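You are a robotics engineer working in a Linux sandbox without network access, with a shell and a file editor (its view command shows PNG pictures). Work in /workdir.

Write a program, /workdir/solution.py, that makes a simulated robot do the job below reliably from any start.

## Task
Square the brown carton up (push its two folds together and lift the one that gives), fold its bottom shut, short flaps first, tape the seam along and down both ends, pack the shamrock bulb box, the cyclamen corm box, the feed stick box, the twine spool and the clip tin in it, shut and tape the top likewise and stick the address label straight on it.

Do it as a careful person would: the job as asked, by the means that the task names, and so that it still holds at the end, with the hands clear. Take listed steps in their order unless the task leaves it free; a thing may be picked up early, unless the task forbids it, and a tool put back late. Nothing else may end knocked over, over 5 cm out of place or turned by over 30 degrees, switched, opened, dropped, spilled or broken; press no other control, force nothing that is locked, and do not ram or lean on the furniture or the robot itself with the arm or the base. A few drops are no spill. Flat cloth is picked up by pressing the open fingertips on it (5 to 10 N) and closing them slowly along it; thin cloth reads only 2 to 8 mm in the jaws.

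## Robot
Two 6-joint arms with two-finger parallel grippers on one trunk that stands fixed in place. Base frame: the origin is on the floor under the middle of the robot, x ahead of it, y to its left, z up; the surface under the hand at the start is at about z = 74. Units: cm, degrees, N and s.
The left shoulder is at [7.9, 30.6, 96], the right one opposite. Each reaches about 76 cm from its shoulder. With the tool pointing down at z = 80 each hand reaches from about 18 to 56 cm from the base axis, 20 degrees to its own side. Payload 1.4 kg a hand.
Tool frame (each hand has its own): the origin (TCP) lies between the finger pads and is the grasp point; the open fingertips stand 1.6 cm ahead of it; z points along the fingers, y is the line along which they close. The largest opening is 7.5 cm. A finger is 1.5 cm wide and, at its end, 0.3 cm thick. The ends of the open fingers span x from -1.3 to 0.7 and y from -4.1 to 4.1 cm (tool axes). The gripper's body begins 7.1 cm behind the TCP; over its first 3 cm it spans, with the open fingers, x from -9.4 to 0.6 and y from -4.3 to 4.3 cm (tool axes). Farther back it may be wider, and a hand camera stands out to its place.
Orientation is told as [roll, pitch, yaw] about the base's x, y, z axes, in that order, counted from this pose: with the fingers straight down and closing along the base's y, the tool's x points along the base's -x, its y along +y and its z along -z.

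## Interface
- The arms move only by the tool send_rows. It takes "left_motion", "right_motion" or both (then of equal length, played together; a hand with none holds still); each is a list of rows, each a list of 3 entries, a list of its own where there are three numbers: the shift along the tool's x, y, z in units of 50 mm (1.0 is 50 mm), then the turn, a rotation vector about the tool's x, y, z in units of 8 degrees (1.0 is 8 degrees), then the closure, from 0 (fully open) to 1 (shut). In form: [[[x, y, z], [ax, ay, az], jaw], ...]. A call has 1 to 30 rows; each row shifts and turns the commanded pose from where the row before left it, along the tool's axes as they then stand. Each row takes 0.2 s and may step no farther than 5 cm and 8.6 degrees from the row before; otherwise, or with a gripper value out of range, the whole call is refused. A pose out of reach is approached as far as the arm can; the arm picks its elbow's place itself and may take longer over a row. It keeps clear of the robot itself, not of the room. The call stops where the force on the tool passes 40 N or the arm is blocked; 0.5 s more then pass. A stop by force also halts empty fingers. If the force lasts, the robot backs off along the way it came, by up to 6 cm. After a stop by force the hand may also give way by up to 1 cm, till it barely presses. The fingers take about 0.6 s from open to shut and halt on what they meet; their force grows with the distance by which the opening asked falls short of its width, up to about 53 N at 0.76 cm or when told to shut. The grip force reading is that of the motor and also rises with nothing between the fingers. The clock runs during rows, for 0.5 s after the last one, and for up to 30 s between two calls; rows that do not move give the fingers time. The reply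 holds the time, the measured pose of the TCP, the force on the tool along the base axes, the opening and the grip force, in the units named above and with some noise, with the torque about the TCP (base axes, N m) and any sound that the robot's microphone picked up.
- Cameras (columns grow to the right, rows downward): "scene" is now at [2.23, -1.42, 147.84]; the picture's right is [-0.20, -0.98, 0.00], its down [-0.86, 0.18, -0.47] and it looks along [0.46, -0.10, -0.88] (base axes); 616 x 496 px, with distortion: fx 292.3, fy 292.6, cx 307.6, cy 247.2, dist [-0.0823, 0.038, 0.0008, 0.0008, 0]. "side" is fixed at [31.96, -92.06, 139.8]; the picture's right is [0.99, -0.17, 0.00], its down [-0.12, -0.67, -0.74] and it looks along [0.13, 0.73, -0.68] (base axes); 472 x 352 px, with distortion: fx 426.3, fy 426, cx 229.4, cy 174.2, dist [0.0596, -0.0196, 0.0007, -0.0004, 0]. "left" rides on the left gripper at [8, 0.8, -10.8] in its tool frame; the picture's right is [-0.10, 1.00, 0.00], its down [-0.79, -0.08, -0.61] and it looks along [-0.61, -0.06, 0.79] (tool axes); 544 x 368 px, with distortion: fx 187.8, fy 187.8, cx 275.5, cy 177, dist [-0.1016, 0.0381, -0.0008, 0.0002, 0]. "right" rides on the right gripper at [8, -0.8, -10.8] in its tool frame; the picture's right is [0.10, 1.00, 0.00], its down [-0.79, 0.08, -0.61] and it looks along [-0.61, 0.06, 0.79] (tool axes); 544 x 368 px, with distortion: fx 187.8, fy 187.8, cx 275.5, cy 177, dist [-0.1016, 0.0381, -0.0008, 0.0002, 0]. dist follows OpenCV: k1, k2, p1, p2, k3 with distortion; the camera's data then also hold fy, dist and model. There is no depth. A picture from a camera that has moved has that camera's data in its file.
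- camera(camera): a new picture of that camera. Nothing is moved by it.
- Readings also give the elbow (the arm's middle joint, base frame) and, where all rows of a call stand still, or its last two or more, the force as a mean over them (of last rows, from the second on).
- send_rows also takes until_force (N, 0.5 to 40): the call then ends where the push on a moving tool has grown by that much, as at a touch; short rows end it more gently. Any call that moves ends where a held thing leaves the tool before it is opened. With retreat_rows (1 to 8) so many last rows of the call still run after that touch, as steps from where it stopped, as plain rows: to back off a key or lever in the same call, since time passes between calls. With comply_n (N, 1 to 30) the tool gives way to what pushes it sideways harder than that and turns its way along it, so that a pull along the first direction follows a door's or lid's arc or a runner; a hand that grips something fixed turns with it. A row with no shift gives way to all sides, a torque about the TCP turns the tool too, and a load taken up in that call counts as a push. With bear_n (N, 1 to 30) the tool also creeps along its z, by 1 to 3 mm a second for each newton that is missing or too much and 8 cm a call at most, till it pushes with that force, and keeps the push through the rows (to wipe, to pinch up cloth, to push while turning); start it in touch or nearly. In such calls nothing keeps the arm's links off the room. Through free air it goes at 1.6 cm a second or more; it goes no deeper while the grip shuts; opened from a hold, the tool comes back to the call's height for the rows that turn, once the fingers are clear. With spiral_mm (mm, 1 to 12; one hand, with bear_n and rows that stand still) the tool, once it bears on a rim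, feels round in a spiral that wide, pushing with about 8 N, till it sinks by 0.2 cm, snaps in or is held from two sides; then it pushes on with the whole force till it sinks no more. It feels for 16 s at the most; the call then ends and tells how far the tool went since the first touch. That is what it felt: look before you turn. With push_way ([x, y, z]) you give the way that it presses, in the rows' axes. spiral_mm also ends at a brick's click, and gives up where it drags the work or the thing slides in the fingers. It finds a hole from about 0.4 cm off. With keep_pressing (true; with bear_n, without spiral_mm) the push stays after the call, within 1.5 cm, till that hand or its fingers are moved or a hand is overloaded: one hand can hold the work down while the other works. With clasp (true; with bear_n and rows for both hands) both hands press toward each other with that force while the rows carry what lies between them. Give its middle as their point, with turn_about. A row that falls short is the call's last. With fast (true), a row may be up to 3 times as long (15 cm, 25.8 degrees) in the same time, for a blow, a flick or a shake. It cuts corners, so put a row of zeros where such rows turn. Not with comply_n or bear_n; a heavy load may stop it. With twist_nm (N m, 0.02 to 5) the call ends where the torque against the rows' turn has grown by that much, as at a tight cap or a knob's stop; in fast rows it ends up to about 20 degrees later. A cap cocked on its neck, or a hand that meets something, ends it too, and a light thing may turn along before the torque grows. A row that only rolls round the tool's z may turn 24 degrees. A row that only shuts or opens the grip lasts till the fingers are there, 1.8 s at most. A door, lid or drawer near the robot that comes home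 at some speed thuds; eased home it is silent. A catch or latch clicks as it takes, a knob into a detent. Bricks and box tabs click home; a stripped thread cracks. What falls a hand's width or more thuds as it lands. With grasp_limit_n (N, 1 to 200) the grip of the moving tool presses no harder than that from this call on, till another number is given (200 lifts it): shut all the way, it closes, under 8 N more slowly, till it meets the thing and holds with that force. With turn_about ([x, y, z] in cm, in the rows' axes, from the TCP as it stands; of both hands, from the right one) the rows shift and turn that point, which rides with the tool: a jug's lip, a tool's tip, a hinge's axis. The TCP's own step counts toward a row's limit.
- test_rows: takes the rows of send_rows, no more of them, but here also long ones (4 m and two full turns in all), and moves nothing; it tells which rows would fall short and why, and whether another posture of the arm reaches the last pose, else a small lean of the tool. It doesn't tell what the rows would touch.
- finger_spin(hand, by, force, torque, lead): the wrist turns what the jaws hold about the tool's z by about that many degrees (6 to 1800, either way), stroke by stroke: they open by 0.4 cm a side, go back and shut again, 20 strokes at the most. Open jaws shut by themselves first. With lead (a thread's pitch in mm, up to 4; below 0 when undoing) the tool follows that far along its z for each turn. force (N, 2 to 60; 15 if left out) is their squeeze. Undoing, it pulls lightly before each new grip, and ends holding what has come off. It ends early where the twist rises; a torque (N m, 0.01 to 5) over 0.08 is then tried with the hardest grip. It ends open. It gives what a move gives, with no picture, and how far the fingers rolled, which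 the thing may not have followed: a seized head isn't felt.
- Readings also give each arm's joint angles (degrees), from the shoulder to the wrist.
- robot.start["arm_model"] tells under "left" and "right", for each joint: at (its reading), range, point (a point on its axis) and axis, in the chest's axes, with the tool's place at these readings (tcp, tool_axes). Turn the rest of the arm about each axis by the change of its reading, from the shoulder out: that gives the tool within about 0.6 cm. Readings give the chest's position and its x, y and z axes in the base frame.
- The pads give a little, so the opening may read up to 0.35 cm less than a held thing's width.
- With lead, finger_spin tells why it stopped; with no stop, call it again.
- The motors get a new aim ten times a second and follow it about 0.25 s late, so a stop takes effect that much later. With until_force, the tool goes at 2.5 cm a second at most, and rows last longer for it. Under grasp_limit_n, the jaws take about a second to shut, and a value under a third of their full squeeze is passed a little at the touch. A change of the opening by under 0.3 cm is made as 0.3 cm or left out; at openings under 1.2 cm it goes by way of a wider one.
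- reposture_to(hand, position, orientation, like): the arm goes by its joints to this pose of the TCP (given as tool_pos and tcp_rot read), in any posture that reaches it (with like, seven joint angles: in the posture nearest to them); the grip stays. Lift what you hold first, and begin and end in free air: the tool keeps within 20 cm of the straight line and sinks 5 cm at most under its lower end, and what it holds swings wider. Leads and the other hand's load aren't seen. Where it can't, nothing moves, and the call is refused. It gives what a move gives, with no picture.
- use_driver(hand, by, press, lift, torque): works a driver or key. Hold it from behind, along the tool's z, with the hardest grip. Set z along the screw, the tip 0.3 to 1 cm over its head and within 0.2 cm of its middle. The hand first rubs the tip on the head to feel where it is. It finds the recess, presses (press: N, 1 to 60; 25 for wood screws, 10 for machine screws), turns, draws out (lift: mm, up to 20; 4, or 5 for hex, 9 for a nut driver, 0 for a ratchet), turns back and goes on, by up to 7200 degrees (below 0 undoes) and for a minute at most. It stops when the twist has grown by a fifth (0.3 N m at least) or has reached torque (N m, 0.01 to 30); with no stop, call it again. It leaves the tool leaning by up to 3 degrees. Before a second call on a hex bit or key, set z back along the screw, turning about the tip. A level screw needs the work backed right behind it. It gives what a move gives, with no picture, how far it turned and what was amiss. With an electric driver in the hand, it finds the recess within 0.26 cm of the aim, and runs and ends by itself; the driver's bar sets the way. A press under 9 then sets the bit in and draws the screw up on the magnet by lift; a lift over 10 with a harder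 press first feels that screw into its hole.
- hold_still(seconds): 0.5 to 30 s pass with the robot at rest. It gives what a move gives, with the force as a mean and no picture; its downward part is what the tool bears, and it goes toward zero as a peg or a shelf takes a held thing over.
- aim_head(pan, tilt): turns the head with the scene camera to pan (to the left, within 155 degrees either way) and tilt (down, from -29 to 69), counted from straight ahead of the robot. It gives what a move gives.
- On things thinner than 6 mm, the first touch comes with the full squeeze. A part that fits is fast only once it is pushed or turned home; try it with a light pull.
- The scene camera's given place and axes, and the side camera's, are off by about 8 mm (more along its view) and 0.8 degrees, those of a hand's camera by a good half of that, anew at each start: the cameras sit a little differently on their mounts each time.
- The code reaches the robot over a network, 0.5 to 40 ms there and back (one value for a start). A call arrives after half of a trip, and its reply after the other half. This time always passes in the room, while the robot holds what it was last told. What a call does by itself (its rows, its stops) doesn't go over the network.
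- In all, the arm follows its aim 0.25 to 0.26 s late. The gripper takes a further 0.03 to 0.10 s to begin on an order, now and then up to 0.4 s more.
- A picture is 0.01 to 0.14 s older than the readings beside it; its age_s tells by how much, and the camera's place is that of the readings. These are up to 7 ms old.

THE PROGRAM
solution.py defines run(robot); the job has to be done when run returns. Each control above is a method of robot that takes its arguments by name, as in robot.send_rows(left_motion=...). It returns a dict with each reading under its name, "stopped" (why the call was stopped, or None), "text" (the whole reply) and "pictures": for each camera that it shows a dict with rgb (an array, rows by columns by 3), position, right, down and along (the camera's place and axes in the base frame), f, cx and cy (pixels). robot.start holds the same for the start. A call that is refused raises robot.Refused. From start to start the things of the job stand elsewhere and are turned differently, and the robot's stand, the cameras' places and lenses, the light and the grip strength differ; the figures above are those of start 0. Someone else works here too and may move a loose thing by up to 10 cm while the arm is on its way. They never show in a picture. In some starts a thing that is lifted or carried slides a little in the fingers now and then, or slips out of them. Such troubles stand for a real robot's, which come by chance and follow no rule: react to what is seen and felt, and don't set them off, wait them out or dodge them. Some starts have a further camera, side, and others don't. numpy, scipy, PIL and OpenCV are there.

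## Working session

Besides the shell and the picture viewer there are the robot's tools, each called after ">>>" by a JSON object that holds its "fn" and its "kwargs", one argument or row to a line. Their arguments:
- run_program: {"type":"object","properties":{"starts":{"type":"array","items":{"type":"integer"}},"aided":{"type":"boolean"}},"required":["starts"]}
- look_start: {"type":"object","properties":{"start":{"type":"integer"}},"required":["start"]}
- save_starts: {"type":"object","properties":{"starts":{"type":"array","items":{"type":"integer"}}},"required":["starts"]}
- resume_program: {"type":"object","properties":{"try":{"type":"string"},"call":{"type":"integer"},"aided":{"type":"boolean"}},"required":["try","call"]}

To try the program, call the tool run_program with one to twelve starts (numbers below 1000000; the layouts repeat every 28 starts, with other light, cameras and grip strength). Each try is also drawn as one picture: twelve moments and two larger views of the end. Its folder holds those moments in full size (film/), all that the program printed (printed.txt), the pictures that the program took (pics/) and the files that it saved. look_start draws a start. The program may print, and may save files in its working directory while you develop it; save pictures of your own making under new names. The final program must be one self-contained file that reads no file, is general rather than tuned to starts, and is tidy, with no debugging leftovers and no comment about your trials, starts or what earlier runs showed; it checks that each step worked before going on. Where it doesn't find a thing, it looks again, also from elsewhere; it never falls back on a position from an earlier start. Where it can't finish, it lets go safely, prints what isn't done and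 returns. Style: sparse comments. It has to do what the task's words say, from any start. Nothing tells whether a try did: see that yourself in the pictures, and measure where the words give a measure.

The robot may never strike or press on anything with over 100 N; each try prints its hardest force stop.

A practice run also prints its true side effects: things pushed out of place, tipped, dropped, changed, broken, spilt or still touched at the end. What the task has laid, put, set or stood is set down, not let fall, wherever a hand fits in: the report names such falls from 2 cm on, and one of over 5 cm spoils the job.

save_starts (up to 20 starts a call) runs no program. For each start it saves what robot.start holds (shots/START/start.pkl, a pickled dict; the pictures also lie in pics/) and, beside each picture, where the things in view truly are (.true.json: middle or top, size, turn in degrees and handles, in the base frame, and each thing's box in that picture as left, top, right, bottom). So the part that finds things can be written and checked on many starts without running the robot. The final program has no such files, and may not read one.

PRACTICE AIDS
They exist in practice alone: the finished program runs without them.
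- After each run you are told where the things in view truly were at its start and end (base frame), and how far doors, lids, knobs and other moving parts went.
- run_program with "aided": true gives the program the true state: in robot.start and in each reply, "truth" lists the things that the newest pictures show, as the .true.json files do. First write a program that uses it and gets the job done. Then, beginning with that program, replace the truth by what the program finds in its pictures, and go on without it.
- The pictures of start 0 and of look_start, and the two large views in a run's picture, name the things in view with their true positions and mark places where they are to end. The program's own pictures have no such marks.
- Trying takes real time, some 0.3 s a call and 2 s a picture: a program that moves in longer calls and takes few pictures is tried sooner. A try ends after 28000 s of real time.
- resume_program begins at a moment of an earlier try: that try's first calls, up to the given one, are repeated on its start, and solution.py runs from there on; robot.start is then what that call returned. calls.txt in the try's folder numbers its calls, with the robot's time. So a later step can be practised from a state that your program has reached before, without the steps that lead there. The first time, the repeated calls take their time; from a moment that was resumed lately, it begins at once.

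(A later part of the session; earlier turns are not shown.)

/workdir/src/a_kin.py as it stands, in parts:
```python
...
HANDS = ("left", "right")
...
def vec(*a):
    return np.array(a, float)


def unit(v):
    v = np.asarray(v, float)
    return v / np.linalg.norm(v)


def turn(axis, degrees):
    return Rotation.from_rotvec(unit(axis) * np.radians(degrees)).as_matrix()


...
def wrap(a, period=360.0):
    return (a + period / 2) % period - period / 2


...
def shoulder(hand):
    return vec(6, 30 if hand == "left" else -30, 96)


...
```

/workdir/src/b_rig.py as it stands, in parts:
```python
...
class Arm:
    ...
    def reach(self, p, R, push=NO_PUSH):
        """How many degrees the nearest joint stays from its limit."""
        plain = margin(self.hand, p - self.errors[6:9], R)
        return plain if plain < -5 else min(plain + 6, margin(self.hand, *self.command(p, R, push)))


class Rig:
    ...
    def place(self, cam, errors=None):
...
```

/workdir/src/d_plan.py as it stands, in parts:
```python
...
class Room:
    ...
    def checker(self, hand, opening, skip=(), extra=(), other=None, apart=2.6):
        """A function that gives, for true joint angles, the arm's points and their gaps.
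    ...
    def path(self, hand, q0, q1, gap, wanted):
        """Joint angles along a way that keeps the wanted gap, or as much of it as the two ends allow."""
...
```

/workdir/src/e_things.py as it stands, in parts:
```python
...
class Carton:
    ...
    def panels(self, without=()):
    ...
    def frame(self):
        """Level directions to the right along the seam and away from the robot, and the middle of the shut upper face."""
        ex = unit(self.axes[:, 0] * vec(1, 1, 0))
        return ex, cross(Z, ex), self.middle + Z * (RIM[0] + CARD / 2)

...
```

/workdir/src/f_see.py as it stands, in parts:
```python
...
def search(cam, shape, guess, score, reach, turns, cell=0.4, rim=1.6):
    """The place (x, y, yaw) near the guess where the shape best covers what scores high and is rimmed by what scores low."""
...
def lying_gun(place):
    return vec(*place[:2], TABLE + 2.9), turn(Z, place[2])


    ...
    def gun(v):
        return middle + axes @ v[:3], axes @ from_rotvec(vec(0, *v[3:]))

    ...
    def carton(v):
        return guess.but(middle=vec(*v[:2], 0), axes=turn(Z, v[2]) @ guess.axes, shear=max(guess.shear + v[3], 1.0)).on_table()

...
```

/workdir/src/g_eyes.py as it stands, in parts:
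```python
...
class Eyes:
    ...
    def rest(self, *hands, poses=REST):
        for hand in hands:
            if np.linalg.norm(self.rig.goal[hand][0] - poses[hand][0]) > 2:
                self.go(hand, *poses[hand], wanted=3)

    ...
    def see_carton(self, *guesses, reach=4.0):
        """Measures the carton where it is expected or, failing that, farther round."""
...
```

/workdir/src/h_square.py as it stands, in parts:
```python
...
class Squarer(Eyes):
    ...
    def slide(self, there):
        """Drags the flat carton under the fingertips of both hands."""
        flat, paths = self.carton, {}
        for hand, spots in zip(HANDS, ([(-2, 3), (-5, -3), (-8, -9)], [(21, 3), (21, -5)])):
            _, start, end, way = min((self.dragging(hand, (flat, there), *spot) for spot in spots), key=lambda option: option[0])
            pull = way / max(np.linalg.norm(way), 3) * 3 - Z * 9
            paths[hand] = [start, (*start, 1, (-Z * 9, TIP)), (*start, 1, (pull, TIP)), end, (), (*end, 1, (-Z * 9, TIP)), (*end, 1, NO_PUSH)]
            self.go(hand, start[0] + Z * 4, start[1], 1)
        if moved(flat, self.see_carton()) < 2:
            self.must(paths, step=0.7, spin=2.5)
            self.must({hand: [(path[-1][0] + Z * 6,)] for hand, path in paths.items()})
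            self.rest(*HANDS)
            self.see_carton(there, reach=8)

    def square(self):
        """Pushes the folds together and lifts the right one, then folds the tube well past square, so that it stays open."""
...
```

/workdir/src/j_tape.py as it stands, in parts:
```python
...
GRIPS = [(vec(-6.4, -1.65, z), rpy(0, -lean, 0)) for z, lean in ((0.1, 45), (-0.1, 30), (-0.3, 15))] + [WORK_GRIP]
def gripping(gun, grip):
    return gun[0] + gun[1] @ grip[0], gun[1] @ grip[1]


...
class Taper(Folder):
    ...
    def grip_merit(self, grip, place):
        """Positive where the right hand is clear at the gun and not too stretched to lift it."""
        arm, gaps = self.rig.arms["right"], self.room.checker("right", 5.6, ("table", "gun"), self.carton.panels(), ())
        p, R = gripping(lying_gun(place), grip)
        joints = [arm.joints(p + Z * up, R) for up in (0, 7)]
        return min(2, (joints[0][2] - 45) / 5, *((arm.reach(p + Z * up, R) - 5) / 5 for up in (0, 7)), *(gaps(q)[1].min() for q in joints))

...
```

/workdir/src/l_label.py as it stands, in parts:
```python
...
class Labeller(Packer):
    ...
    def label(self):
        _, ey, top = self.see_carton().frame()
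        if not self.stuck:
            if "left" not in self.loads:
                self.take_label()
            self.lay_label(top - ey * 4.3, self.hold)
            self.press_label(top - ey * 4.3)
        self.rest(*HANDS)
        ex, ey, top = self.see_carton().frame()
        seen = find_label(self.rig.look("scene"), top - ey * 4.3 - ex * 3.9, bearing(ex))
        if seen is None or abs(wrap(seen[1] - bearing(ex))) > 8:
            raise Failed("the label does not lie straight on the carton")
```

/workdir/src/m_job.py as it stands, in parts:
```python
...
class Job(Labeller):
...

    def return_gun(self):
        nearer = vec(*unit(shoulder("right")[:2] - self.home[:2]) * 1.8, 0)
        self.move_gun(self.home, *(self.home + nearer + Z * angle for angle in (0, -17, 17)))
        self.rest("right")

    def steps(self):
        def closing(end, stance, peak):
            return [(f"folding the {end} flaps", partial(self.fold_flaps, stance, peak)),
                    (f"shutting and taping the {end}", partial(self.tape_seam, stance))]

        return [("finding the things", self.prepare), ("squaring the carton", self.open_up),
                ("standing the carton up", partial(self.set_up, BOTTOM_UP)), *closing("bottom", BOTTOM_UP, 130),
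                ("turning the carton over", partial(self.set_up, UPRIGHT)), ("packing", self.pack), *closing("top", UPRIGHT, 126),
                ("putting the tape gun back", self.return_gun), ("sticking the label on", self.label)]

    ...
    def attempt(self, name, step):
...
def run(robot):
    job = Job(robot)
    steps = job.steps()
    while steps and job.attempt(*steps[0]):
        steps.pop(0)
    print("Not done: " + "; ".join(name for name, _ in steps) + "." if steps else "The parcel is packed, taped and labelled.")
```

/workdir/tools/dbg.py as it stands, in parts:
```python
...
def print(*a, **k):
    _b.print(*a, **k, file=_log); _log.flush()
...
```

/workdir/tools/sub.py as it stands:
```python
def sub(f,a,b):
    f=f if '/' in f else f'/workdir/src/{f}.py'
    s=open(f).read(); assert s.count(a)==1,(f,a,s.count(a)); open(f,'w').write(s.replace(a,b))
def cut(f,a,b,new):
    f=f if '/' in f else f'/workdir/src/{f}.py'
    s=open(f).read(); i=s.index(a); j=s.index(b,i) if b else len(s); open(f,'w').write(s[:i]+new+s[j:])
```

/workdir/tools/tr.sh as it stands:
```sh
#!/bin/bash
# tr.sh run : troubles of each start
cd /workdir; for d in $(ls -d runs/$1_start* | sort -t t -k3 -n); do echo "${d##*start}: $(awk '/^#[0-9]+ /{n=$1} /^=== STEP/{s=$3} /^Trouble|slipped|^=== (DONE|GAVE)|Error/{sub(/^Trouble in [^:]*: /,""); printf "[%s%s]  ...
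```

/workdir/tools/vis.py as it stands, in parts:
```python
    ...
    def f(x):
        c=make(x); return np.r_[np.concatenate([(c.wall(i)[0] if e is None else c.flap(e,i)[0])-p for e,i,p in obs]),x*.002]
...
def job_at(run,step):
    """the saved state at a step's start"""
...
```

```bash
cd /workdir && cat src/j_tape.py; sed -n '/=== STEP 9/,/#570/p' runs/116_start48/log.txt | cut -c1-170 | head -70; grep -m3 "SEE gun" runs/116_start48/log.txt
```

```text
GUN_WEIGHT = 4.2
GUN_POINTS = np.array([(3.9 + 5.25 * cos(a), 1 + 5.25 * sin(a), z) for z in (-2.9, 2.9) for a in range(0, 360, 30)]
                      + [p for z in (-2.9, 2.9) for p in ((15.3, -5, z), (14.15, -6.2, z), (13.2, -2.4, z), (-15.3, -1.65, z / 2))])
WORK_GRIP = (vec(-6.4, -1.65, -0.3), turn(Y, -15) @ rpy(0, 0, 180))
GRIPS = [(vec(-6.4, -1.65, z), rpy(0, -lean, 0)) for z, lean in ((0.1, 45), (-0.1, 30), (-0.3, 15))] + [WORK_GRIP]


def gripping(gun, grip):
    return gun[0] + gun[1] @ grip[0], gun[1] @ grip[1]


def swung(place, angle):
    """The lying gun's place after a turn about the point where it is gripped."""
    at = WORK_GRIP[0]
    return place + vec(*(turn(Z, place[2]) @ (at - turn(Z, angle) @ at))[:2], angle)


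def gun_at(roller, way, tilt):
    """The gun upright on its roller, rolling along a level way; a negative tilt leans the handle ahead."""
    axes = aim(cross(Z, way), way * sin(tilt) - Z * cos(tilt))
    return roller - axes @ ROLLER, axes


class Taper(Folder):
    aside = 0.0

    def take_gun(self, grip, skew=0):
        """Fingers that meet the handle askew turn it. Gives False where the gun has gone elsewhere."""
        rig, before = self.rig, self.gun
        p, R = gripping(lying_gun(swung(before, skew)), grip)
        self.go("right", p + Z * 8 - R[:, 2] * 2, R, 0 if skew else 0.25)
        self.look_again("right", "tape gun", self.see_gun, before)
        p, R = gripping(lying_gun(swung(self.gun, skew)), grip)
        if np.linalg.norm(rig.goal["right"][0] - p - Z * 8 + R[:, 2] * 2) > 2.5 or abs(wrap(self.gun[2] - before[2])) > 15:
            return False
        self.must({"right": [(p + Z * 5 - R[:, 2], R), (p,)]}, step=1.5)
        self.must({"right": [(p, R, 1)]}, grasp_limit_n=FULL_GRIP)
        if not 1.6 < rig.opening("right") < 3:
            raise Failed("the tape gun was not gripped")
        self.room.forget("gun")
        self.take_up("right", "tape gun", (GUN_POINTS - grip[0]) @ grip[1], partial(self.lay_gun, swung(self.gun, skew)))
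        self.grip, self.home = grip, self.gun if self.home is None else self.home
        rig.arms["right"].weight = (-Z * GUN_WEIGHT, (vec(1, -0.5, 0) - grip[0]) @ grip[1])
        self.must({"right": [(p,), (p + Z * 5,)]}, step=1)
        return True

    def lay_gun(self, place):
        rig = self.rig
        p, R = gripping(lying_gun(place), self.grip)
        self.go("right", p + Z * 4, R)
        self.must({"right": [(p,)]}, step=1)
        self.unload("right")
        self.gun = place
        self.room.boxes.update(gun_boxes(place))
        self.must({"right": [(p,), ()]})
        self.must({"right": [(p, R, 0.25)]})
        self.must({"right": [(p + Z * 8 - R[:, 2] * 2,)]}, step=2)
        self.see_gun(rig.look("right"), place, 4)

    def grip_merit(self, grip, place):
        """Positive where the right hand is clear at the gun and not too stretched to lift it."""
        arm, gaps = self.rig.arms["right"], self.room.checker("right", 5.6, ("table", "gun"), self.carton.panels(), ())
        p, R = gripping(lying_gun(place), grip)
        joints = [arm.joints(p + Z * up, R) for up in (0, 7)]
        return min(2, (joints[0][2] - 45) / 5, *((arm.reach(p + Z * up, R) - 5) / 5 for up in (0, 7)), *(gaps(q)[1].min() for q in joints))

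    def move_gun(self, *places):
        """To the first of these places that can be reached well, by way of the parking place where no grip serves both ends."""
        for _ in range(5):
            if any(np.linalg.norm((self.gun - place)[:2]) < 2.2 and abs(wrap(self.gun[2] - place[2])) < 8 for place in places):
                return
            options = []
            for rank, grip in enumerate(GRIPS):
                takes = [(min(self.grip_merit(grip, swung(self.gun, skew)), 1.2 - abs(skew) / 40), skew) for skew in (0, -20, 20, -35, 35)]
                for number, to in enumerate((*places, self.parking)):
                    loss = 0.1 * rank + (0.2 * number if number < len(places) else 1.5)
                    options.append((min(max(takes)[0], self.grip_merit(grip, to)) - loss, grip, max(takes)[1], to))
            _, grip, skew, to = max(options, key=lambda option: option[0])
            self.rest("left")
            if self.take_gun(grip, skew):
                self.lay_gun(to)
        raise Failed("the tape gun did not come to its place")

    def parking_place(self, zones):
        """A place beside the work where the right hand can take the gun both ways."""
        arm, table, options = self.rig.arms["right"], self.room.boxes["table"], []
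        for x, y, yaw in product(range(33, 52, 2), range(-68, -40, 2), range(-130, -99, 6)):
            place = vec(*(vec(x, y, 0) - turn(Z, yaw) @ WORK_GRIP[0])[:2], yaw)
            middle, axes = gun = lying_gun(place)
            points = GUN_POINTS @ axes.T + middle
            clear = min(zone.distance(points).min() for zone in zones)
            inside = -max(table.distance(vec(*(middle + axes @ vec(*foot, 0))[:2], TABLE - 4)) for foot in ((3.9, 4), (3.9, -2), (8, 0)))
            if clear > 4 and inside > 1:
                poses = [gripping(gun, grip) for grip in (GRIPS[0], WORK_GRIP)]
                spare = min(arm.reach(p + Z * up, R) for p, R in poses for up in (0, 7))
                stretch = max(np.hypot(*(vec(x, y, 0) - shoulder("right"))[:2]) - 50, 0)
                options.append((min(spare, 16) + min(clear, 14) + 2 * min(inside, 4) - stretch, *place))
        if not options:
            raise Failed("no place was found to lay the tape gun")
        return np.array(max(options)[1:])

    def gun_path(self, steps):
        """steps: the roller's place along the seam and above it, the gun's tilt, and the push along the seam and up."""
        ex, ey, top = self.carton.frame()
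        point = (ROLLER - self.grip[0]) @ self.grip[1]
        return [(*gripping(gun_at(top + ex * s + ey * self.aside + Z * z, -ex, tilt), self.grip), 1, (ex * along + Z * up, point))
                for s, z, tilt, along, up in steps]

    def held_gun(self, pose=None):
        p, R = pose or self.rig.pose("right")
        axes = R @ self.grip[1].T
        return p - axes @ self.grip[0], axes

    def roller(self):
        """Its place along the seam and above it."""
        (middle, axes), (ex, _, top) = self.held_gun(), self.carton.frame()
        at = middle + axes @ ROLLER - top
        return at @ ex, at[2]

    def line_up(self):
        """Holds the gun where the head sees its roller, and sets its way over the seam."""
        self.aside = 0.0
        for s, z in ((19.5, -1), (17.5, 1), (21, 2)):
            self.go("right", *self.gun_path([(s, z, 12, 0, 0)])[0][:2], wanted=2)
            roller = find_roller(self.rig.look("scene"), *self.held_gun())
            if roller is not None:
                middle, axes = self.held_gun(self.rig.goal["right"][:2])
                self.aside = np.clip((middle + axes @ ROLLER - roller) @ self.carton.frame()[1], -3, 3)
                return

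    def hold_aside(self, gun_path):
        """Pins the carton by its far flap, clear of the gun's way."""
        ex, ey, top = self.carton.frame()
        tip = top - ex * 8.5 + ey * 6.5
        choices = [R for a in (-30, -50) for R in spun(turn(Z, a) @ ex * sin(52) - Z * cos(52), -Z, (-55, 0, 55))]
        p, R = self.room.stroke("left", [tip], choices, [self.carton.panels()], stiff=(0.6, 0.6, 0.3), wanted=3, other=gun_path)[0]
        self.approach("left", (p, R, 1), Z * 4, 2)
        self.must({"left": [(p,), (p, R, 1, (-Z * 6, TIP))]}, step=0.8)
        if abs(self.rig.pose("left")[0][2] - p[2]) > 1.5:
            raise Failed("the flaps did not stay shut")
        self.must({"left": [(p, R, 1, (ex - ey * 1.5 - Z * PIN, TIP))]}, step=0.8)

    def roll(self, steps, brace=None):
        """Gives what was heard: a rip for each inch of tape, and a snap where it parts. brace: the left hand's push along the seam and across it."""
        paths = {"right": self.gun_path(steps)}
        if brace is not None:
            ex, ey, _ = self.carton.frame()
            paths["left"] = [(None, None, None, (ex * brace[0] + ey * brace[1] - Z * PIN, TIP))]
        self.rig.heard = ""
        self.must(paths, step=0.6, spin=3)
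        return self.rig.heard

    def unpin(self):
        self.must({"left": [(None, None, None, NO_PUSH), (self.rig.goal["left"][0] + Z * 4 - self.carton.frame()[0] * 1.5,)]}, step=1)

    def tape_up(self):
        """Up the right wall and over its edge."""
        self.roll([(17, -5, 12, 0, 0)])
        for push in (6, 8, 10):
            self.roll([(13.6, -5, 12, 0, 0)], (3.5, 0))
            if "rip" in self.roll([(13.5, -5, 12, -push, 0), (13.5, -1.5, 12, -push, 2)], (push + 1.5, 0)):
                break
            self.roll([(15, -1.5, 12, 0, 0), (15, -5, 12, 0, 0)], (3.5, 0))
        else:
            raise Failed("the tape did not take on the wall")
        self.roll([(13.5, 0, 12, -3, 2)], (5.5, 0))
        for height in (2.7, 3.8, 5):
            self.roll([(13.5, height, 10, 0, 1), (10, height, 6, 0, 0)], (3.5, 0))
            if self.roller()[0] < 12:
                return

    def tape_along(self):
        """Gives whether the tape ran unbroken."""
        heard = self.roll([(10, 1.3, 6, 0, 0), (10, 1.3, 6, 0, -6), (2, 1.3, 0, -1, -6)])
        if "rip" not in heard or self.roller()[0] > 5:
            raise Failed("the tape did not take on the seam")
        self.tacked.add(self.carton.stance)
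        self.unpin()
        along = [(-6, 1.3, -15, 0, -6), (-10.5, 1.3, -35, 0, -6), (-12.2, 1.3, -45, 0, -4)]
        self.hold_aside(self.gun_path(along[:2] + [(-14.8, 0.5, -54, 0, 0), (-13.5, -6.2, -55, 6, -1)]))
        heard += self.roll(along)
        return heard.count("rip") > 7 and "snap" not in heard

    def tape_down(self):
        """Down the left wall, where tipping the gun cuts the tape. Gives whether it took there."""
        for more in (0, 1.2, 2.4):
            self.roll([(-13.5 - more, 1.6, -50, -1, 0), (-14.8 - more, 0.5, -54, -1, 0), (-14.8 - more, -1.8, -55, 0, 0)])
            if self.roller()[1] < 0:
                break
        heard = self.roll([(-13.5, -1.8, -55, 0, 0)])
        heard += self.roll([(-13.5, -1.8, -55, 6, 0), (-13.5, -6.2, -55, 6, -1)], (-2, -1.5))
        heard += self.roll([(-13.5, -6.2, -42, 5, 0), (-14, -6.2, -28, 4, 0)], (-1.5, -1.5))
        heard += self.roll([(-14.2, -6.2, -28, 0, 0), (-18, -5, -28, 0, 0), (-19, 4, -28, 0, 0)], (1, -1.5))
        self.unpin()
        return "rip" in heard and "snap" in heard

    def tape(self):
        self.line_up()
        self.tape_up()
        if not all((self.tape_along(), self.tape_down())):
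            raise Failed("the tape does not run all the way")
        self.taped.add(self.carton.stance)
=== STEP 9 putting the tape gun back at call 509 clock 1300 cpu 66
#511 1308s go<rest | l p[ 26.5  46.3 101.6] e[ 0.5  0.3 -0.4] a1 F[1. 0. 1.] o0.0
#513 1316s go<take_gun | r p[ 41.8 -63.3  86.7] e[ 0.  -0.2  0.2] a0 F[0. 0. 0.] o5.59
#514 SEE gun by right: [  38.3  -71.  -124.2] TRUE [38.9, -70.7, 76.9] y-124.0 t0
#515 1318s take_gun<move_gun | r p[ 40.8 -64.9  77.4] e[ 0.2 -0.1  0.4] a1 F[-1.  1.  1.] o5.59
#516 1319s take_gun<move_gun | r p[ 40.7 -64.9  77.4] e[ 0.2 -0.1  0.4] a0 F[-2.  2.  1.] o2.19
#517 1320s take_gun<move_gun | r p[ 40.5 -64.9  81.4] e[-0.1 -0.1 -0.6] a0 F[ 2. -1. -5.] o2.19
#518 1321s go<lay_gun | r p[ 40.9 -64.4  81.2] e[-0.1 -0.4  0.2] a1 F[-7.  3. -4.] o2.19
#519 1323s lay_gun<move_gun | r p[ 41.  -64.4  77.6] e[ 0.  -0.4  0.6] a1 F[ 0.  0. -4.] o2.19
#520 1324s lay_gun<move_gun | r p[ 41.  -64.4  77.4] e[-0.  -0.4  0.4] a1 F[-1.  2.  2.] o2.19
#521 1324s lay_gun<move_gun | r p[ 41.  -64.4  77.3] e[-0.  -0.4  0.3] a0 F[-3.  1.  1.] o5.59
#522 1326s lay_gun<move_gun | r p[ 41.5 -63.2  85.8] e[-0.3 -0.3 -0.6] a1 F[-2.  1. -1.] o5.59
#523 SEE gun by right: [  38.5  -70.7 -124.4] TRUE [39.1, -70.4, 76.9] y-125.0 t0
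#524 1327s go<take_gun | r p[ 41.5 -63.6  86.1] e[-0.  -0.2 -0.3] a0 F[ 6. -2. -2.] o5.59
#525 SEE gun by right: [  38.4  -71.  -124.7] TRUE [39.1, -70.4, 76.9] y-125.0 t0
#526 1329s take_gun<move_gun | r p[ 40.8 -65.1  77.6] e[ 0.2 -0.3  0.6] a1 F[ 2. -2.  1.] o5.59
#527 1330s take_gun<move_gun | r p[ 40.7 -65.   77.5] e[ 0.  -0.2  0.5] a1 F[ 1. -0.  1.] o2.19
#528 1332s take_gun<move_gun | r p[ 40.6 -64.9  81.5] e[-0.1 -0.  -0.5] a1 F[-3. -0. -4.] o2.19
#529 1332s go<lay_gun | r p[ 40.9 -64.3  81. ] e[-0.1 -0.3  0. ] a0 F[ 1. -0. -4.] o2.19
#530 1334s lay_gun<move_gun | r p[ 40.9 -64.3  77.6] e[-0.1 -0.3  0.6] a1 F[-5.  2. -2.] o2.19
#531 1335s lay_gun<move_gun | r p[ 40.9 -64.3  77.5] e[-0.1 -0.3  0.5] a0 F[0. 0. 1.] o2.19
#532 1336s lay_gun<move_gun | r p[ 41.  -64.3  77.5] e[-0.  -0.3  0.5] a1 F[-1.  0.  1.] o5.59
#533 1337s lay_gun<move_gun | r p[ 41.6 -63.2  86. ] e[-0.2 -0.3 -0.4] a0 F[-1. -0. -1.] o5.59
#534 SEE gun by right: [  38.7  -70.1 -124.4] TRUE [39.3, -69.8, 76.9] y-125.0 t0
#535 1338s go<take_gun | r p[ 41.6 -63.2  86.3] e[-0.2 -0.4 -0.1] a0 F[-2.  0.  0.] o5.59
#536 SEE gun by right: [  38.7  -70.1 -124.5] TRUE [39.3, -69.8, 76.9] y-125.0 t0
#537 1340s take_gun<move_gun | r p[ 41.2 -64.2  77.5] e[ 0.2 -0.3  0.5] a1 F[1. 0. 1.] o5.59
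#538 1341s take_gun<move_gun | r p[ 41.2 -64.1  77.4] e[ 0.2 -0.2  0.4] a1 F[-0. -0.  0.] o2.19
#539 1343s take_gun<move_gun | r p[ 40.9 -64.   81.6] e[-0.1 -0.1 -0.4] a1 F[ 4. -2. -7.] o2.19
#540 1343s go<lay_gun | r p[ 41.2 -64.2  81.4] e[ 0.2 -0.2  0.4] a0 F[ 1. -0. -4.] o2.19
#541 1345s lay_gun<move_gun | r p[ 41.1 -64.3  77.7] e[ 0.1 -0.3  0.7] a0 F[ 4. -2. -3.] o2.19
#542 1346s lay_gun<move_gun | r p[ 41.2 -64.1  77.4] e[ 0.2 -0.1  0.4] a1 F[-1.  1.  4.] o2.19
#543 1347s lay_gun<move_gun | r p[ 41.  -64.1  77.3] e[-0.  -0.1  0.3] a0 F[-1.  0.  1.] o5.59
#544 1348s lay_gun<move_gun | r p[ 41.6 -63.1  85.9] e[-0.2 -0.2 -0.5] a1 F[ 2. -2. -1.] o5.59
#545 SEE gun by right: [  38.7  -70.5 -124.3] TRUE [39.3, -70.1, 76.9] y-125.0 t0
#546 1349s go<take_gun | r p[ 41.5 -63.1  85.9] e[-0.2  0.  -0.5] a1 F[-2.  1. -1.] o5.59
#547 SEE gun by right: [  38.7  -70.5 -124.4] TRUE [39.3, -70.1, 76.9] y-125.0 t0
#548 1351s take_gun<move_gun | r p[ 41.2 -64.5  77.5] e[ 0.3 -0.3  0.5] a1 F[ 1. -1.  1.] o5.59
#549 1353s take_gun<move_gun | r p[ 41.2 -64.5  77.5] e[ 0.3 -0.2  0.5] a1 F[-1.  0.  1.] o2.19
#550 1354s take_gun<move_gun | r p[ 40.9 -64.4  81.6] e[ 0.  -0.2 -0.4] a0 F[ 1. -1. -6.] o2.19
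#551 1355s go<lay_gun | r p[ 40.9 -64.2  81. ] e[-0.1 -0.2 -0. ] a0 F[ 1. -1. -4.] o2.19
#552 1356s lay_gun<move_gun | r p[ 41.  -64.4  77.7] e[-0.  -0.4  0.7] a1 F[ 0.  0. -2.] o2.19
#553 1357s lay_gun<move_gun | r p[ 41.  -64.4  77.6] e[ 0.  -0.4  0.6] a1 F[ 2. -1. -2.] o2.19
#554 1358s lay_gun<move_gun | r p[ 41.  -64.3  77.5] e[ 0.  -0.3  0.5] a1 F[ 3. -1. -0.] o5.59
#555 1360s lay_gun<move_gun | r p[ 41.5 -63.1  86.2] e[-0.3 -0.2 -0.2] a0 F[-6.  1. -1.] o5.59
#556 SEE gun by right: [  38.6  -70.4 -124.6] TRUE [39.2, -70.2, 76.9] y-125.0 t0
#557 1361s go<take_gun | r p[ 41.6 -63.4  86.6] e[-0.2 -0.4  0.2] a0 F[-0.  1.  2.] o5.59
#558 SEE gun by right: [  38.5  -70.6 -124.8] TRUE [39.2, -70.2, 76.9] y-125.0 t0
#559 1363s take_gun<move_gun | r p[ 41.1 -64.7  77.6] e[ 0.3 -0.2  0.6] a1 F[ 4. -3. -0.] o5.59
#560 1364s take_gun<move_gun | r p[ 41.  -64.6  77.4] e[ 0.2 -0.2  0.4] a0 F[-1.  0.  1.] o2.19
#561 1366s take_gun<move_gun | r p[ 40.9 -64.6  81.7] e[ 0.1 -0.2 -0.3] a0 F[ 6. -3. -5.] o2.19
#562 1366s go<lay_gun | r p[ 40.8 -64.4  80.9] e[-0.2 -0.4 -0.1] a1 F[ 7. -2. -5.] o2.19
#563 1368s lay_gun<move_gun | r p[ 41.  -64.3  77.6] e[ 0.  -0.3  0.6] a0 F[-1.  1. -2.] o2.19
#564 1369s lay_gun<move_gun | r p[ 41.  -64.3  77.5] e[ 0.  -0.3  0.5] a1 F[-0. -0. -0.] o2.19
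#565 1370s lay_gun<move_gun | r p[ 41.  -64.3  77.5] e[ 0.  -0.3  0.5] a1 F[-1.  0.  0.] o5.59
#566 1371s lay_gun<move_gun | r p[ 41.7 -63.1  86.2] e[-0.1 -0.3 -0.2] a0 F[ 4. -2. -0.] o5.59
#567 SEE gun by right: [  38.6  -70.4 -124.6] TRUE [39.2, -70.1, 76.9] y-125.0 t0
Trouble in putting the tape gun back: the tape gun did not come to its place.
#568 1372s let_go<recover | l p[ 26.4  46.3 101.3] e[-0.   0.1 -0.2] a1 F[-1. -0.  0.] o0.0 | r p[ 41.9 -63.4  86.6] e[ 0.2 -0.3  0.4] a1 F[ 0.  0. -0.] o5.59
#569 1373s let_go<recover | r p[ 42.4 -62.7  90.1] e[ 0.1 -0.4  0.3] a0 F[ 0. -1. -0.] o5.59
#570 SEE find_carton<let_go carton [ 39.9 -29.1  79.3] way -63.0 shear 90 fits 0.90/0.00 0.27/0.31 0.27/0.31
#46 SEE gun by scene: [ 47.1 -73.2  27.7]
#214 SEE gun by right: [ 47.7 -73.7  32. ] TRUE [47.5, -73.3, 76.9] y28.0 t0
#223 SEE gun by right: [  39.3  -69.1 -124.6] TRUE [39.3, -69.6, 76.9] y-125.0 t0
```

```bash
cd /workdir && cat > /tmp/v22.py <<'X'
import sys; sys.path.insert(0,'/workdir/tools')
from vis import *
for run in sys.argv[1:]:
    J,rs=job_at(run,9)
    self=J
    nearer = vec(*unit(shoulder("right")[:2] - self.home[:2]) * 1.8, 0)
    places=(self.home, *(self.home + nearer + Z * angle for angle in (0, -17, 17)))
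    print(run,'home',J.home.round(1),'park',J.parking.round(1))
    for grip in GRIPS:
        row=[]
        for to in (*places,J.gun):
            arm, gaps = self.rig.arms["right"], self.room.checker("right", 5.6, ("table", "gun"), self.carton.panels(), ())
            p, R = gripping(lying_gun(to), grip)
            joints = [arm.joints(p + Z * up, R) for up in (0, 7)]
            row.append('%5.1f(e%4.1f r%4.1f g%4.1f)'%(J.grip_merit(grip,to),(joints[0][2] - 45) / 5,min((arm.reach(p + Z * up, R) - 5) / 5 for up in (0, 7)),min(9,min(gaps(q)[1].min() for q in joints))))
        print('  ',' '.join(row))
X
python3 /tmp/v22.py 116_start48 104_start20 116_start41; sed -n '/=== STEP 4/,/#224/p' runs/116_start48/log.txt | cut -c1-150 | head -20; tools/tr.sh 104 | grep ^20 | cut -c1-200
```

```text
116_start48 home [ 47.7 -73.7  32. ] park [  38.8  -70.2 -124. ]
   -16.6(e-6.2 r-16.6 g 7.7) -13.7(e-6.2 r-13.7 g 7.7)  -2.6(e-1.9 r-2.6 g 9.0) -24.6(e-6.2 r-24.6 g 7.5)   2.0(e 5.0 r 4.8 g 9.0)
   -16.1(e-6.2 r-16.1 g 8.6) -13.1(e-6.2 r-13.1 g 8.6)  -6.2(e-6.2 r-5.8 g 8.8) -20.7(e-6.2 r-20.7 g 8.6)   2.0(e 5.0 r 4.8 g 9.0)
   -16.4(e-6.2 r-16.4 g 9.0) -13.3(e-6.2 r-13.3 g 9.0)  -9.1(e-6.2 r-9.1 g 9.0) -17.5(e-6.2 r-17.5 g 9.0)   2.0(e 4.3 r 4.2 g 9.0)
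   -15.9(e-6.2 r-15.9 g 7.6) -13.0(e-6.2 r-13.0 g 7.6)  -6.2(e-6.2 r-4.8 g 7.7) -21.4(e-6.2 r-21.4 g 7.6)   2.0(e 5.0 r 4.5 g 9.0)
=== STEP 4 shutting and taping the bottom at call 210 clock 558 cpu 26
#212 567s go<rest | l p[ 26.3  46.  102.1] e[ 0.3 -0.   0.1] a1 F[ 1. -0.  1.] o2.94
#213 573s go<take_gun | r p[ 40.7 -77.4  87. ] e[-0.   0.   0.6] a0 F[-2.  4.  0.] o7.45
#214 SEE gun by right: [ 47.7 -73.7  32. ] TRUE [47.5, -73.3, 76.9] y28.0 t0
#215 575s take_gun<move_gun | r p[ 42.9 -78.7  77.5] e[-0.2 -0.2  0.5] a1 F[ 3. -5. -0.] o7.45
#216 576s take_gun<move_gun | r p[ 43.  -78.6  77.3] e[-0.1 -0.1  0.3] a1 F[-0.  0.  1.] o2.19
#217 578s take_gun<move_gun | r p[ 43.  -78.5  81.3] e[-0.1 -0.  -0.7] a0 F[-2.  4. -5.] o2.19
#218 584s go<lay_gun | r p[ 40.9 -64.2  81.2] e[-0.1 -0.2  0.2] a0 F[ 4. -2. -4.] o2.19
#219 585s lay_gun<move_gun | r p[ 40.9 -64.2  77.3] e[-0.1 -0.2  0.3] a0 F[-1. -0. -3.] o2.19
#220 586s lay_gun<move_gun | r p[ 40.8 -64.   77.1] e[-0.2 -0.   0.1] a0 F[-5.  3.  0.] o2.19
#221 587s lay_gun<move_gun | r p[ 40.8 -64.   77.1] e[-0.2 -0.   0.1] a0 F[-3.  1.  1.] o5.59
#222 589s lay_gun<move_gun | r p[ 41.5 -63.   85.8] e[-0.2 -0.2 -0.6] a1 F[ 3. -2. -2.] o5.59
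#223 SEE gun by right: [  39.3  -69.1 -124.6] TRUE [39.3, -69.6, 76.9] y-125.0 t0
#225 599s go<carry | l p[ 43.1 -11.4  92.1] e[-0.1 -0.   0.4] a1 F[ 2. -1. -2.] o4.75
#226 604s go<carry | r p[ 38.4 -45.1  91.6] e[-0.1 -0.1 -0.3] a0 F[-1.  4.  1.] o0.0
#227 SEE carry<bring carton [ 41.  -28.1  87.7] way -97.3 shear 92 fits 0.68/0.00
     carton [ 40.8 -28.4  87.6] moved[-0.2 -0.2 -0.1] turned[ 0. -0.  4.] shear 89 flaps [[33, 85, 0, 86], [0, 0, 0, 0]] (8 parts, res 0.1)
#228 606s carry<bring | l p[ 42.6 -14.2  89.2] e[-0.3  0.2  0. ] a0 F[-0.  2.  0.] o4.75 | r p[ 38.8 -42.3  89.5] e[-0.1 -0.2  0.1] a0 F[ 0. -2. -0.] 
#229 607s carry<bring | l p[ 42.4 -14.5  89.3] e[-0.4 -0.2  0.1] a0 F[ 2.  6. -1.] o4.75 | r p[ 38.8 -42.   89.3] e[-0.   0.  -0.1] a0 F[-0. -7. -1.] 
#230 609s carry<bring | l p[ 39.  -14.4  89.5] e[-0.5 -0.1 -0.9] a2 F[ 2.  4. -2.] o4.75 | r p[ 42.  -41.9  91. ] e[-0.1  0.2  0.3] a1 F[-1. -3.  0.] 
20: [2#203] the carton did not come to its place. [2#265] the carton did not come to its place. [2#327] the carton did not come to its place. [2#389] the carton did not come to its place. [2#451] the Traceback (most recent call last):
  File "/tmp/v22.py", line 4, in <module>
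    J,rs=job_at(run,9)
         ~~~~~~^^^^^^^
  File "/workdir/tools/vis.py", line 101, in job_at
    s=[x for x in (live(pickle.load(open(f,'rb'))) for f in glob.glob(d+'/state*.pkl')) if x['step']==step][0]
      ~~~~~~~~~~~~~~~~~~~~~~~~~~~~~~~~~~~~~~~~~~~~~~~~~~~~~~~~~~~~~~~~~~~~~~~~~~~~~~~~~~~~~~~~~~~~~~~~~~~~~^^^
IndexError: list index out of range
```

```bash
cd /workdir && cat tools/guns.txt | head -30; cat > /tmp/v23.py <<'X'
import sys; sys.path.insert(0,'/workdir/tools')
from vis import *
J,rs=job_at('116_start48',9)
self=J
for far in (1.8,2.5,3,3.4):
  for d in (0,-25,-45):
    nearer = turn(Z,d)@vec(*unit(shoulder("right")[:2] - self.home[:2]) * far, 0)
    print(far,d,[round(max(J.grip_merit(g,self.home+nearer+Z*a) for g in GRIPS),1) for a in (0,-10,-17,-20,-23,-26)])
X
python3 /tmp/v23.py; grep -h "SEE gun by right" runs/116_*/log.txt | python3 -c "
import sys,re,numpy as np
E=[]
for l in sys.stdin:
    m=re.search(r'\[(.*?)\] TRUE \[(.*?)\] y(\S+)',l)
    if m:
        a=np.array(m[1].split(),float); b=np.array(m[2].split(','),float); E.append([*(a[:2]-b[:2]),(a[2]-float(m[3])+180)%360-180])
E=np.array(E); print(len(E),E.mean(0),E.std(0),np.abs(E).max(0))"; for r in runs/116_*; do grep -m1 "SEE gun by right" $r/log.txt; done
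```

```text
0 56.5 -70.9 -8.5
1 54.4 -46.4 -3.7
2 60.6 -69 -14
3 59.8 -56 19.2
4 50 -50.2 10.2
6 52.5 -65.8 -3.8
7 55.5 -59.3 9.2
8 51.1 -51.2 -11.3
9 49.7 -54.4 5.8
11 51 -56.4 11
13 49.9 -69.5 9
15 52.7 -52.9 17.5
17 58.1 -62.9 1
20 46.8 -73.4 27.6
22 45.3 -64.1 9.3
1.8 0 [np.float64(-13.0), np.float64(-7.3), np.float64(-2.6), np.float64(0.3), np.float64(1.9), 2]
1.8 -25 [np.float64(-12.9), np.float64(-7.0), np.float64(-1.6), np.float64(0.5), 2, 2]
1.8 -45 [np.float64(-13.2), np.float64(-7.3), np.float64(-2.8), np.float64(0.2), np.float64(1.8), 2]
2.5 0 [np.float64(-11.8), np.float64(-6.2), np.float64(-0.6), np.float64(1.2), 2, 2]
2.5 -25 [np.float64(-11.7), np.float64(-6.2), np.float64(-0.2), np.float64(1.5), 2, 2]
2.5 -45 [np.float64(-12.2), np.float64(-6.2), np.float64(-0.6), np.float64(1.2), 2, 2]
3 0 [np.float64(-11.0), np.float64(-6.2), np.float64(0.2), np.float64(1.8), 2, 2]
3 -25 [np.float64(-10.9), np.float64(-6.2), np.float64(0.6), 2, 2, 2]
3 -45 [np.float64(-11.4), np.float64(-6.2), np.float64(0.2), np.float64(1.8), 2, 2]
3.4 0 [np.float64(-10.4), np.float64(-6.2), np.float64(0.8), 2, 2, 2]
3.4 -25 [np.float64(-10.2), np.float64(-6.2), np.float64(1.2), 2, 2, 2]
3.4 -45 [np.float64(-10.8), np.float64(-6.2), np.float64(0.7), 2, 2, 2]
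177 [-0.34745763 -0.20564972  0.25988701] [0.4350554  0.35712561 0.52960489] [1.5 1.  4. ]
#166 SEE gun by right: [ 56.6 -71.4  -7.5] TRUE [56.5, -71.0, 76.9] y-7.0 t0
#172 SEE gun by right: [ 60.5 -69.  -13.3] TRUE [60.3, -68.3, 76.9] y-13.0 t0
#160 SEE gun by right: [ 48.9 -50.1  10. ] TRUE [50.4, -49.1, 76.9] y10.0 t0
#162 SEE gun by right: [ 54.3 -59.6   9.8] TRUE [55.4, -59.1, 76.9] y10.0 t0
#187 SEE gun by right: [ 44.4 -68.6  23. ] TRUE [44.3, -68.1, 76.9] y23.0 t0
#163 SEE gun by right: [ 62.1 -67.4   3.9] TRUE [62.4, -67.2, 76.9] y4.0 t0
#175 SEE gun by right: [ 49.9 -70.1  10.8] TRUE [50.4, -69.1, 76.9] y10.0 t0
#149 SEE gun by right: [ 58.3 -63.7   1.4] TRUE [59.0, -63.4, 76.9] y2.0 t0
#214 SEE gun by right: [ 47.7 -73.7  32. ] TRUE [47.5, -73.3, 76.9] y28.0 t0
#180 SEE gun by right: [ 58.5 -59.8  -4.9] TRUE [58.6, -59.2, 76.9] y-5.0 t0
#164 SEE gun by right: [ 44.9 -65.    9.8] TRUE [45.4, -64.1, 76.9] y10.0 t0
#161 SEE gun by right: [ 55.  -55.1 -10.7] TRUE [54.8, -54.9, 76.9] y-12.0 t0
```

```bash
cd /workdir && python3 - <<'X'
import sys; sys.path.insert(0,'tools')
from sub import *
sub('j_tape','''    def move_gun(self, *places):
        """To the first of these places that can be reached well, by way of the parking place where no grip serves both ends."""
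        for _ in range(5):
            if any(np.linalg.norm((self.gun - place)[:2]) < 2.2 and abs(wrap(self.gun[2] - place[2])) < 8 for place in places):
                return
            options = []
''','''    def gun_lies_at(self, place, far=2.2, angle=8):
        return np.linalg.norm((self.gun - place)[:2]) < far and abs(wrap(self.gun[2] - place[2])) < angle

    def move_gun(self, *places, **within):
        """To the first of these places that can be reached well, by way of the parking place where no grip serves both ends."""
        for _ in range(5):
            if self.gun_lies_at(places[0], **within):
                return
            options, stopover = [], [] if self.gun_lies_at(self.parking) else [self.parking]
''')
sub('j_tape','''enumerate((*places, self.parking)):
                    loss = 0.1 * rank + (0.2 * number if number < len(places) else 1.5)''','''enumerate((*places, *stopover)):
                    loss = 0.1 * rank + (0.17 * number if number < len(places) else 1.5)''')
cut('m_job','    def return_gun(self):','    def steps','''    def return_gun(self):
        """The arm may not reach the very place with the gun's weight in hand."""
        if self.home is not None:
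            nearer = vec(*unit(shoulder("right")[:2] - self.home[:2]), 0)
            offsets = ((0, 0), (1.8, 0), (1.8, -17), (1.8, 17), (2.8, -21), (2.8, 21))
            self.move_gun(*(self.home + nearer * far + Z * angle for far, angle in offsets), far=3.8, angle=24)
            self.rest("right")

''')
sub('m_job','''("putting the tape gun back", self.return_gun), ("sticking the label on", self.label)]''','''("sticking the label on", self.label), ("putting the tape gun back", self.return_gun)]''')
sub('m_job','''    steps = job.steps()
    while steps and job.attempt(*steps[0]):
        steps.pop(0)
''','''    *steps, tidying = job.steps()
    while steps and job.attempt(*steps[0]):
        steps.pop(0)
    if not job.attempt(*tidying):
        steps.append(tidying)
''')
sub('l_label','''        _, ey, top = self.see_carton().frame()
        if not self.stuck:
''','''        self.rest(*HANDS)
        _, ey, top = self.see_carton().frame()
        if not self.stuck:
''')
X
cat src/g_eyes.py; grep -E "slipped" -B6 -A3 runs/116_start38/log.txt | cut -c1-170 | head -40
```

```text
ASIDE = {"left": (vec(20, 54, 102), rpy(0, -15, 55)), "right": (vec(17, -58, 101), rpy(0, -15, -65))}
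REST = {"left": (vec(26, 46, 102), rpy(0, -20, 25)), "right": (vec(24, -52, 103), rpy(0, -20, -40))}
SWEEP = {"left": [(-10, 40, 60, 65, 35, -80), (20, 20, 130, -45, -70, -75), (30, 35, 90, 75, -50, -65),
                  (30, 20, 90, 75, -45, 80), (-5, 30, 90, 65, 40, 65), (-15, 30, 110, -35, 65, 65)],
         "right": [(-25, 20, 95, 75, 40, -85), (30, 0, 125, 55, -65, -105), (30, 35, 90, 75, -50, -65),
                   (25, 0, 130, 65, -65, 40), (15, -25, 120, 45, 40, 65), (-25, 5, 125, 65, 45, 100)]}


def gun_boxes(place):
    middle, axes = lying_gun(place)
    parts = {"roll": ((3.9, 1), 0, (10.5, 6.2, 5.8)), "roll across": ((3.9, 1), 90, (10.5, 6.2, 5.8)),
             "nose": ((10.5, -3.4), -20, (10, 5, 5.8)), "handle": ((-8.4, -1.65), 0, (14, 3, 3.4))}
    return {"gun " + key: Box(middle + axes @ vec(*at, 0), turn(Z, place[2] + yaw), size) for key, (at, yaw, size) in parts.items()}


class Eyes:
    """What is known of the things, and the looks that keep it true."""

    def __init__(self, robot):
        self.rig = Rig(robot)
        self.room = Room(self.rig)
        self.carton = self.gun = self.home = self.grip = self.feeder = self.table = self.sought = None
        self.items, self.packed, self.loads = {}, {}, {}
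        self.tumbled, self.tacked, self.taped = set(), set(), set()

    def take_up(self, hand, name, points, put_back):
        """Notes what the hand holds, its outline in the tool's frame, and how to be rid of it."""
        self.loads[hand], self.room.held[hand] = (name, self.rig.opening(hand), put_back), points

    def unload(self, hand):
        self.loads.pop(hand, None)
        self.rig.arms[hand].weight = NO_PUSH
        self.room.held[hand] = np.zeros((0, 3))

    def slipped(self, hand):
        stop = self.rig.last["stopped"] or ""
        return hand in self.loads and (self.rig.opening(hand) < self.loads[hand][1] - 1.5 or f"({hand} hand): the held thing left" in stop)

    def check(self, arrived):
        for hand in filter(self.slipped, HANDS):
            raise Failed(f"the {self.loads[hand][0]} has slipped from the {hand} hand")
        if not arrived:
            raise Failed(f"a move was cut short: {self.rig.last['stopped'] or 'out of reach'}")

    def must(self, paths, **options):
        self.check(self.rig.follow(paths, **options))

    def go(self, hand, p, R, jaw=None, wanted=2.5, **more):
        self.check(self.room.travel(hand, p, R, jaw, wanted, extra=self.carton.panels() if self.carton else (), **more))

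    def rest(self, *hands, poses=REST):
        for hand in hands:
            if np.linalg.norm(self.rig.goal[hand][0] - poses[hand][0]) > 2:
                self.go(hand, *poses[hand], wanted=3)

    def survey(self):
        """Finds all things, and the arms' errors from many views of the table and the flat carton."""
        rig, room = self.rig, self.room
        room.boxes = {"low": Box((70, 0, 70), np.eye(3), (106, 200, 28)), "far": Box((80, -20, 90), np.eye(3), (46, 120, 26))}
        rig.head(-15, 52)
        for _ in range(3):
            self.rest(*HANDS, poses=ASIDE)
            cams = [rig.look("scene")]
            flat = find_flat(cams[0])
            if flat is None:
                rig.head(-15 + room.rng.uniform(-15, 15), 56)
                continue
            self.table, flat = calibrate(rig, cams, find_table(cams[0]), flat, (8, 4, 3))
            middle = vec(*flat[:2], 0) + heading(flat[2]) * 8.5
            for hand in HANDS:
                for q in SWEEP[hand]:
                    self.go(hand, *chain(hand, q + np.eye(6)[0] * bearing(middle - shoulder(hand)))[2:], wanted=3)
                    rig.wait(0.5)
                    cams.append(rig.look(hand))
                self.rest(hand, poses=ASIDE)
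            cams.append(rig.look("scene"))
            after, _, seen = refine(cams[-1:], flat_carton, flat, ("card",), (2, 2, 5))
            if seen > 0.5 and (np.abs(after - flat) < (0.4, 0.4, 1)).all():
                break
        else:
            raise Failed("the flat carton was not found lying still")
        self.table, flat = calibrate(rig, cams, self.table, flat, (30, 20, 10, 5, 3))
        self.carton = lying_carton(flat, heading(flat[2]), 2)
        poster = poster_box(find_poster(cams[-1], self.table))
        room.boxes = {"table": table_box(*self.table, 8), "poster": Box(poster.middle + poster.axes[:, 0], poster.axes, poster.half * 2 + (3, 2, 2))}
        front, left = self.table
        self.seek("label", self.see_feeder, vec(front + 30, left - 30, 0), 25, cams[-1])
        self.seek("tape gun", self.see_gun, vec(front + 25, left - 95, 0), 25, cams[-1])
        for name in ITEMS:
            self.seek(name, partial(self.see_item, name), vec(front + 30, left - 25, 0), 36, cams[-1])

    def seek(self, name, see, near, reach, cam=None):
        """Looks from the head, then with the arms out of the view, then through a hand's camera."""
        rig = self.rig
        if see(cam or rig.look("scene"), near, reach):
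            return
        self.rest(*HANDS, poses=ASIDE)
        if see(rig.look("scene"), near, max(reach, 25)):
            return
        hand = HANDS[int(near[1] < -15)]
        for swing in (0, 25, -25):
            way = bearing(near - shoulder(hand)) + swing
            self.go(hand, shoulder(hand) + heading(way) * 34 + Z * 9, rpy(0, -35, way))
            if see(rig.look(hand), near, max(reach, 25)):
                return
        raise Failed(f"the {name} was not found")

    def look_again(self, hand, name, see, near):
        """From where the hand hovers; a thing that was just found from elsewhere is not sought a second time."""
        just, self.sought = self.sought == name, None
        if not see(self.rig.look(hand), near, 12) and not just:
            self.seek(name, see, near, 12)
            self.sought = name

    def hidden(self, cam, *but):
        """The pixels that show something other than the open table: known large things and the arms."""
        solids = [b.corners() for key, b in self.room.boxes.items() if not key.startswith(("table", "item", "feeder label", *but))]
        mask = covered(cam, solids + [b.corners() for b in self.carton.panels()], 2)
        mask |= ~covered(cam, [Box(vec(*self.table, TABLE) + (35, -60, 2.5), np.eye(3), (74, 124, 5)).corners()])
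        return mask | arms_in_view(self.rig, cam)

    def see_feeder(self, cam, near, reach):
        place = find_feeder(cam, near, reach, self.hidden(cam, "feeder"))
        if place is not None:
            self.feeder = place
            self.room.boxes.update(feeder_boxes(place, 7.5))
        return place is not None

    def see_gun(self, cam, near, reach):
        place = find_gun(cam, near, reach, self.hidden(cam, "gun"))
        if place is not None:
            self.gun = place
            self.room.boxes.update(gun_boxes(place))
        return place is not None

    def see_item(self, name, cam, near, reach):
        item = find_item(cam, name, near, reach, self.hidden(cam), name in self.tumbled)
        if item:
            self.note(item)
        return item is not None

    def note(self, item):
        self.items[item.name] = item
        self.room.boxes["item " + item.name] = item.box()

    def see_carton(self, *guesses, reach=4.0):
        """Measures the carton where it is expected or, failing that, farther round."""
        guesses = guesses or [self.carton]
        self.carton = guesses[0]
        for attempt, (far, turns) in enumerate(((reach, 14), (13, 35), (20, 60))):
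            cam = self.rig.look("scene")
            shears = [c.but(shear=c.shear + more) for c in guesses for more in (0, -25, 20)[:3 if attempt and c.limp and c.shear > 70 else 1]]
            fits = [track(cam, c, far, turns, 12 * (c.limp and c.shear > 5)) for c in shears]
            carton, seen, wrong = max(fits, key=lambda fit: fit[1] - 3 * fit[2] - mislit(cam, fit[0]))
            if seen > (0.18 if moved(guesses[0], carton) < 2 else 0.3) and wrong < 0.12:
                self.carton = carton
                return carton
        raise Failed("the carton does not stand as it should")

    def see_tube(self, near, angles):
        return self.see_carton(*(lying_carton(near.wall(0)[0], near.axes[:, 0], a) for a in angles), reach=6)
#490 SEE gun by right: [  42.8  -69.3 -104.8] TRUE [42.1, -69.0, 76.9] y-106.0 t0
#491 1255s take_gun<move_gun | r p[ 43.2 -62.7  77.7] e[ 0.3 -0.   0.7] a1 F[ 1.  1. -0.] o5.59
#492 1257s take_gun<move_gun | r p[ 43.  -62.6  77.7] e[0.2 0.1 0.7] a1 F[1. 0. 1.] o2.19
#493 1258s take_gun<move_gun | r p[ 42.8 -62.6  81.7] e[-0.1  0.1 -0.3] a1 F[ 0.  0. -6.] o2.19
     >> #494 stopped in row 6 (right hand): the held thing left the tool; the commanded pose is now the measured one stopped in row 6 (right hand): the held thing left th
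#494 1261s go<lay_gun | r p[ 47.6 -64.1  88.6] e[10.7  5.6  7.6] a86 F[-0.  1. -0.] o0.0
Trouble in putting the tape gun back: the tape gun has slipped from the right hand.
#495 1261s let_go<recover | l p[ 26.3  46.  101.9] e[-0. -0. -0.] a0 F[ 0. -0. -0.] o0.0 | r p[ 47.6 -64.1  88.6] e[ 0. -0.  0.] a0 F[ 0.  0. -0.] o0.0
#496 1263s let_go<recover | r p[ 47.1 -63.3  91.8] e[-0.1 -0.  -0.5] a0 F[-0.  1. -1.] o0.0
#497 SEE find_carton<let_go carton [ 42.6 -24.6  79.3] way -50.3 shear 90 fits 0.86/0.00 0.26/0.42 0.26/0.42
--
#505 SEE gun by right: [  43.7  -67.  -102. ] TRUE [43.1, -67.0, 76.9] y-103.0 t0
#506 1281s take_gun<move_gun | r p[ 43.5 -60.4  77.5] e[0.1 0.  0.5] a0 F[-0.  0.  0.] o5.64
#507 1282s take_gun<move_gun | r p[ 43.4 -60.3  77.3] e[-0.   0.1  0.3] a0 F[-1.  1.  2.] o2.19
#508 1284s take_gun<move_gun | r p[ 43.5 -60.9  83.1] e[ 0.  -0.5  1.1] a2 F[ 3. -1. -1.] o1.22
     >> #509 stopped in row 1 (right hand): the held thing left the tool; the commanded pose is now the measured one stopped in row 1 (right hand): the held thing left th
#509 1285s go<lay_gun | r p[ 44.3 -61.5  83.9] e[7.4 8.2 2.9] a108 F[ 0.  0. -0.] o0.0
Trouble in putting the tape gun back: the tape gun has slipped from the right hand.
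#510 1286s let_go<recover | l p[ 25.8  46.3 102. ] e[ 0. -0. -0.] a0 F[-0.  0. -0.] o0.0 | r p[ 44.3 -61.5  83.9] e[-0. -0.  0.] a0 F[-0.  0. -0.] o0.0
#511 1288s let_go<recover | r p[ 44.4 -60.4  86.8] e[-0.1 -0.  -0.5] a1 F[-1. -0. -1.] o0.0
#512 SEE find_carton<let_go carton [ 42.6 -24.5  79.3] way -50.4 shear 90 fits 0.87/0.00 0.24/0.42 0.24/0.42
```

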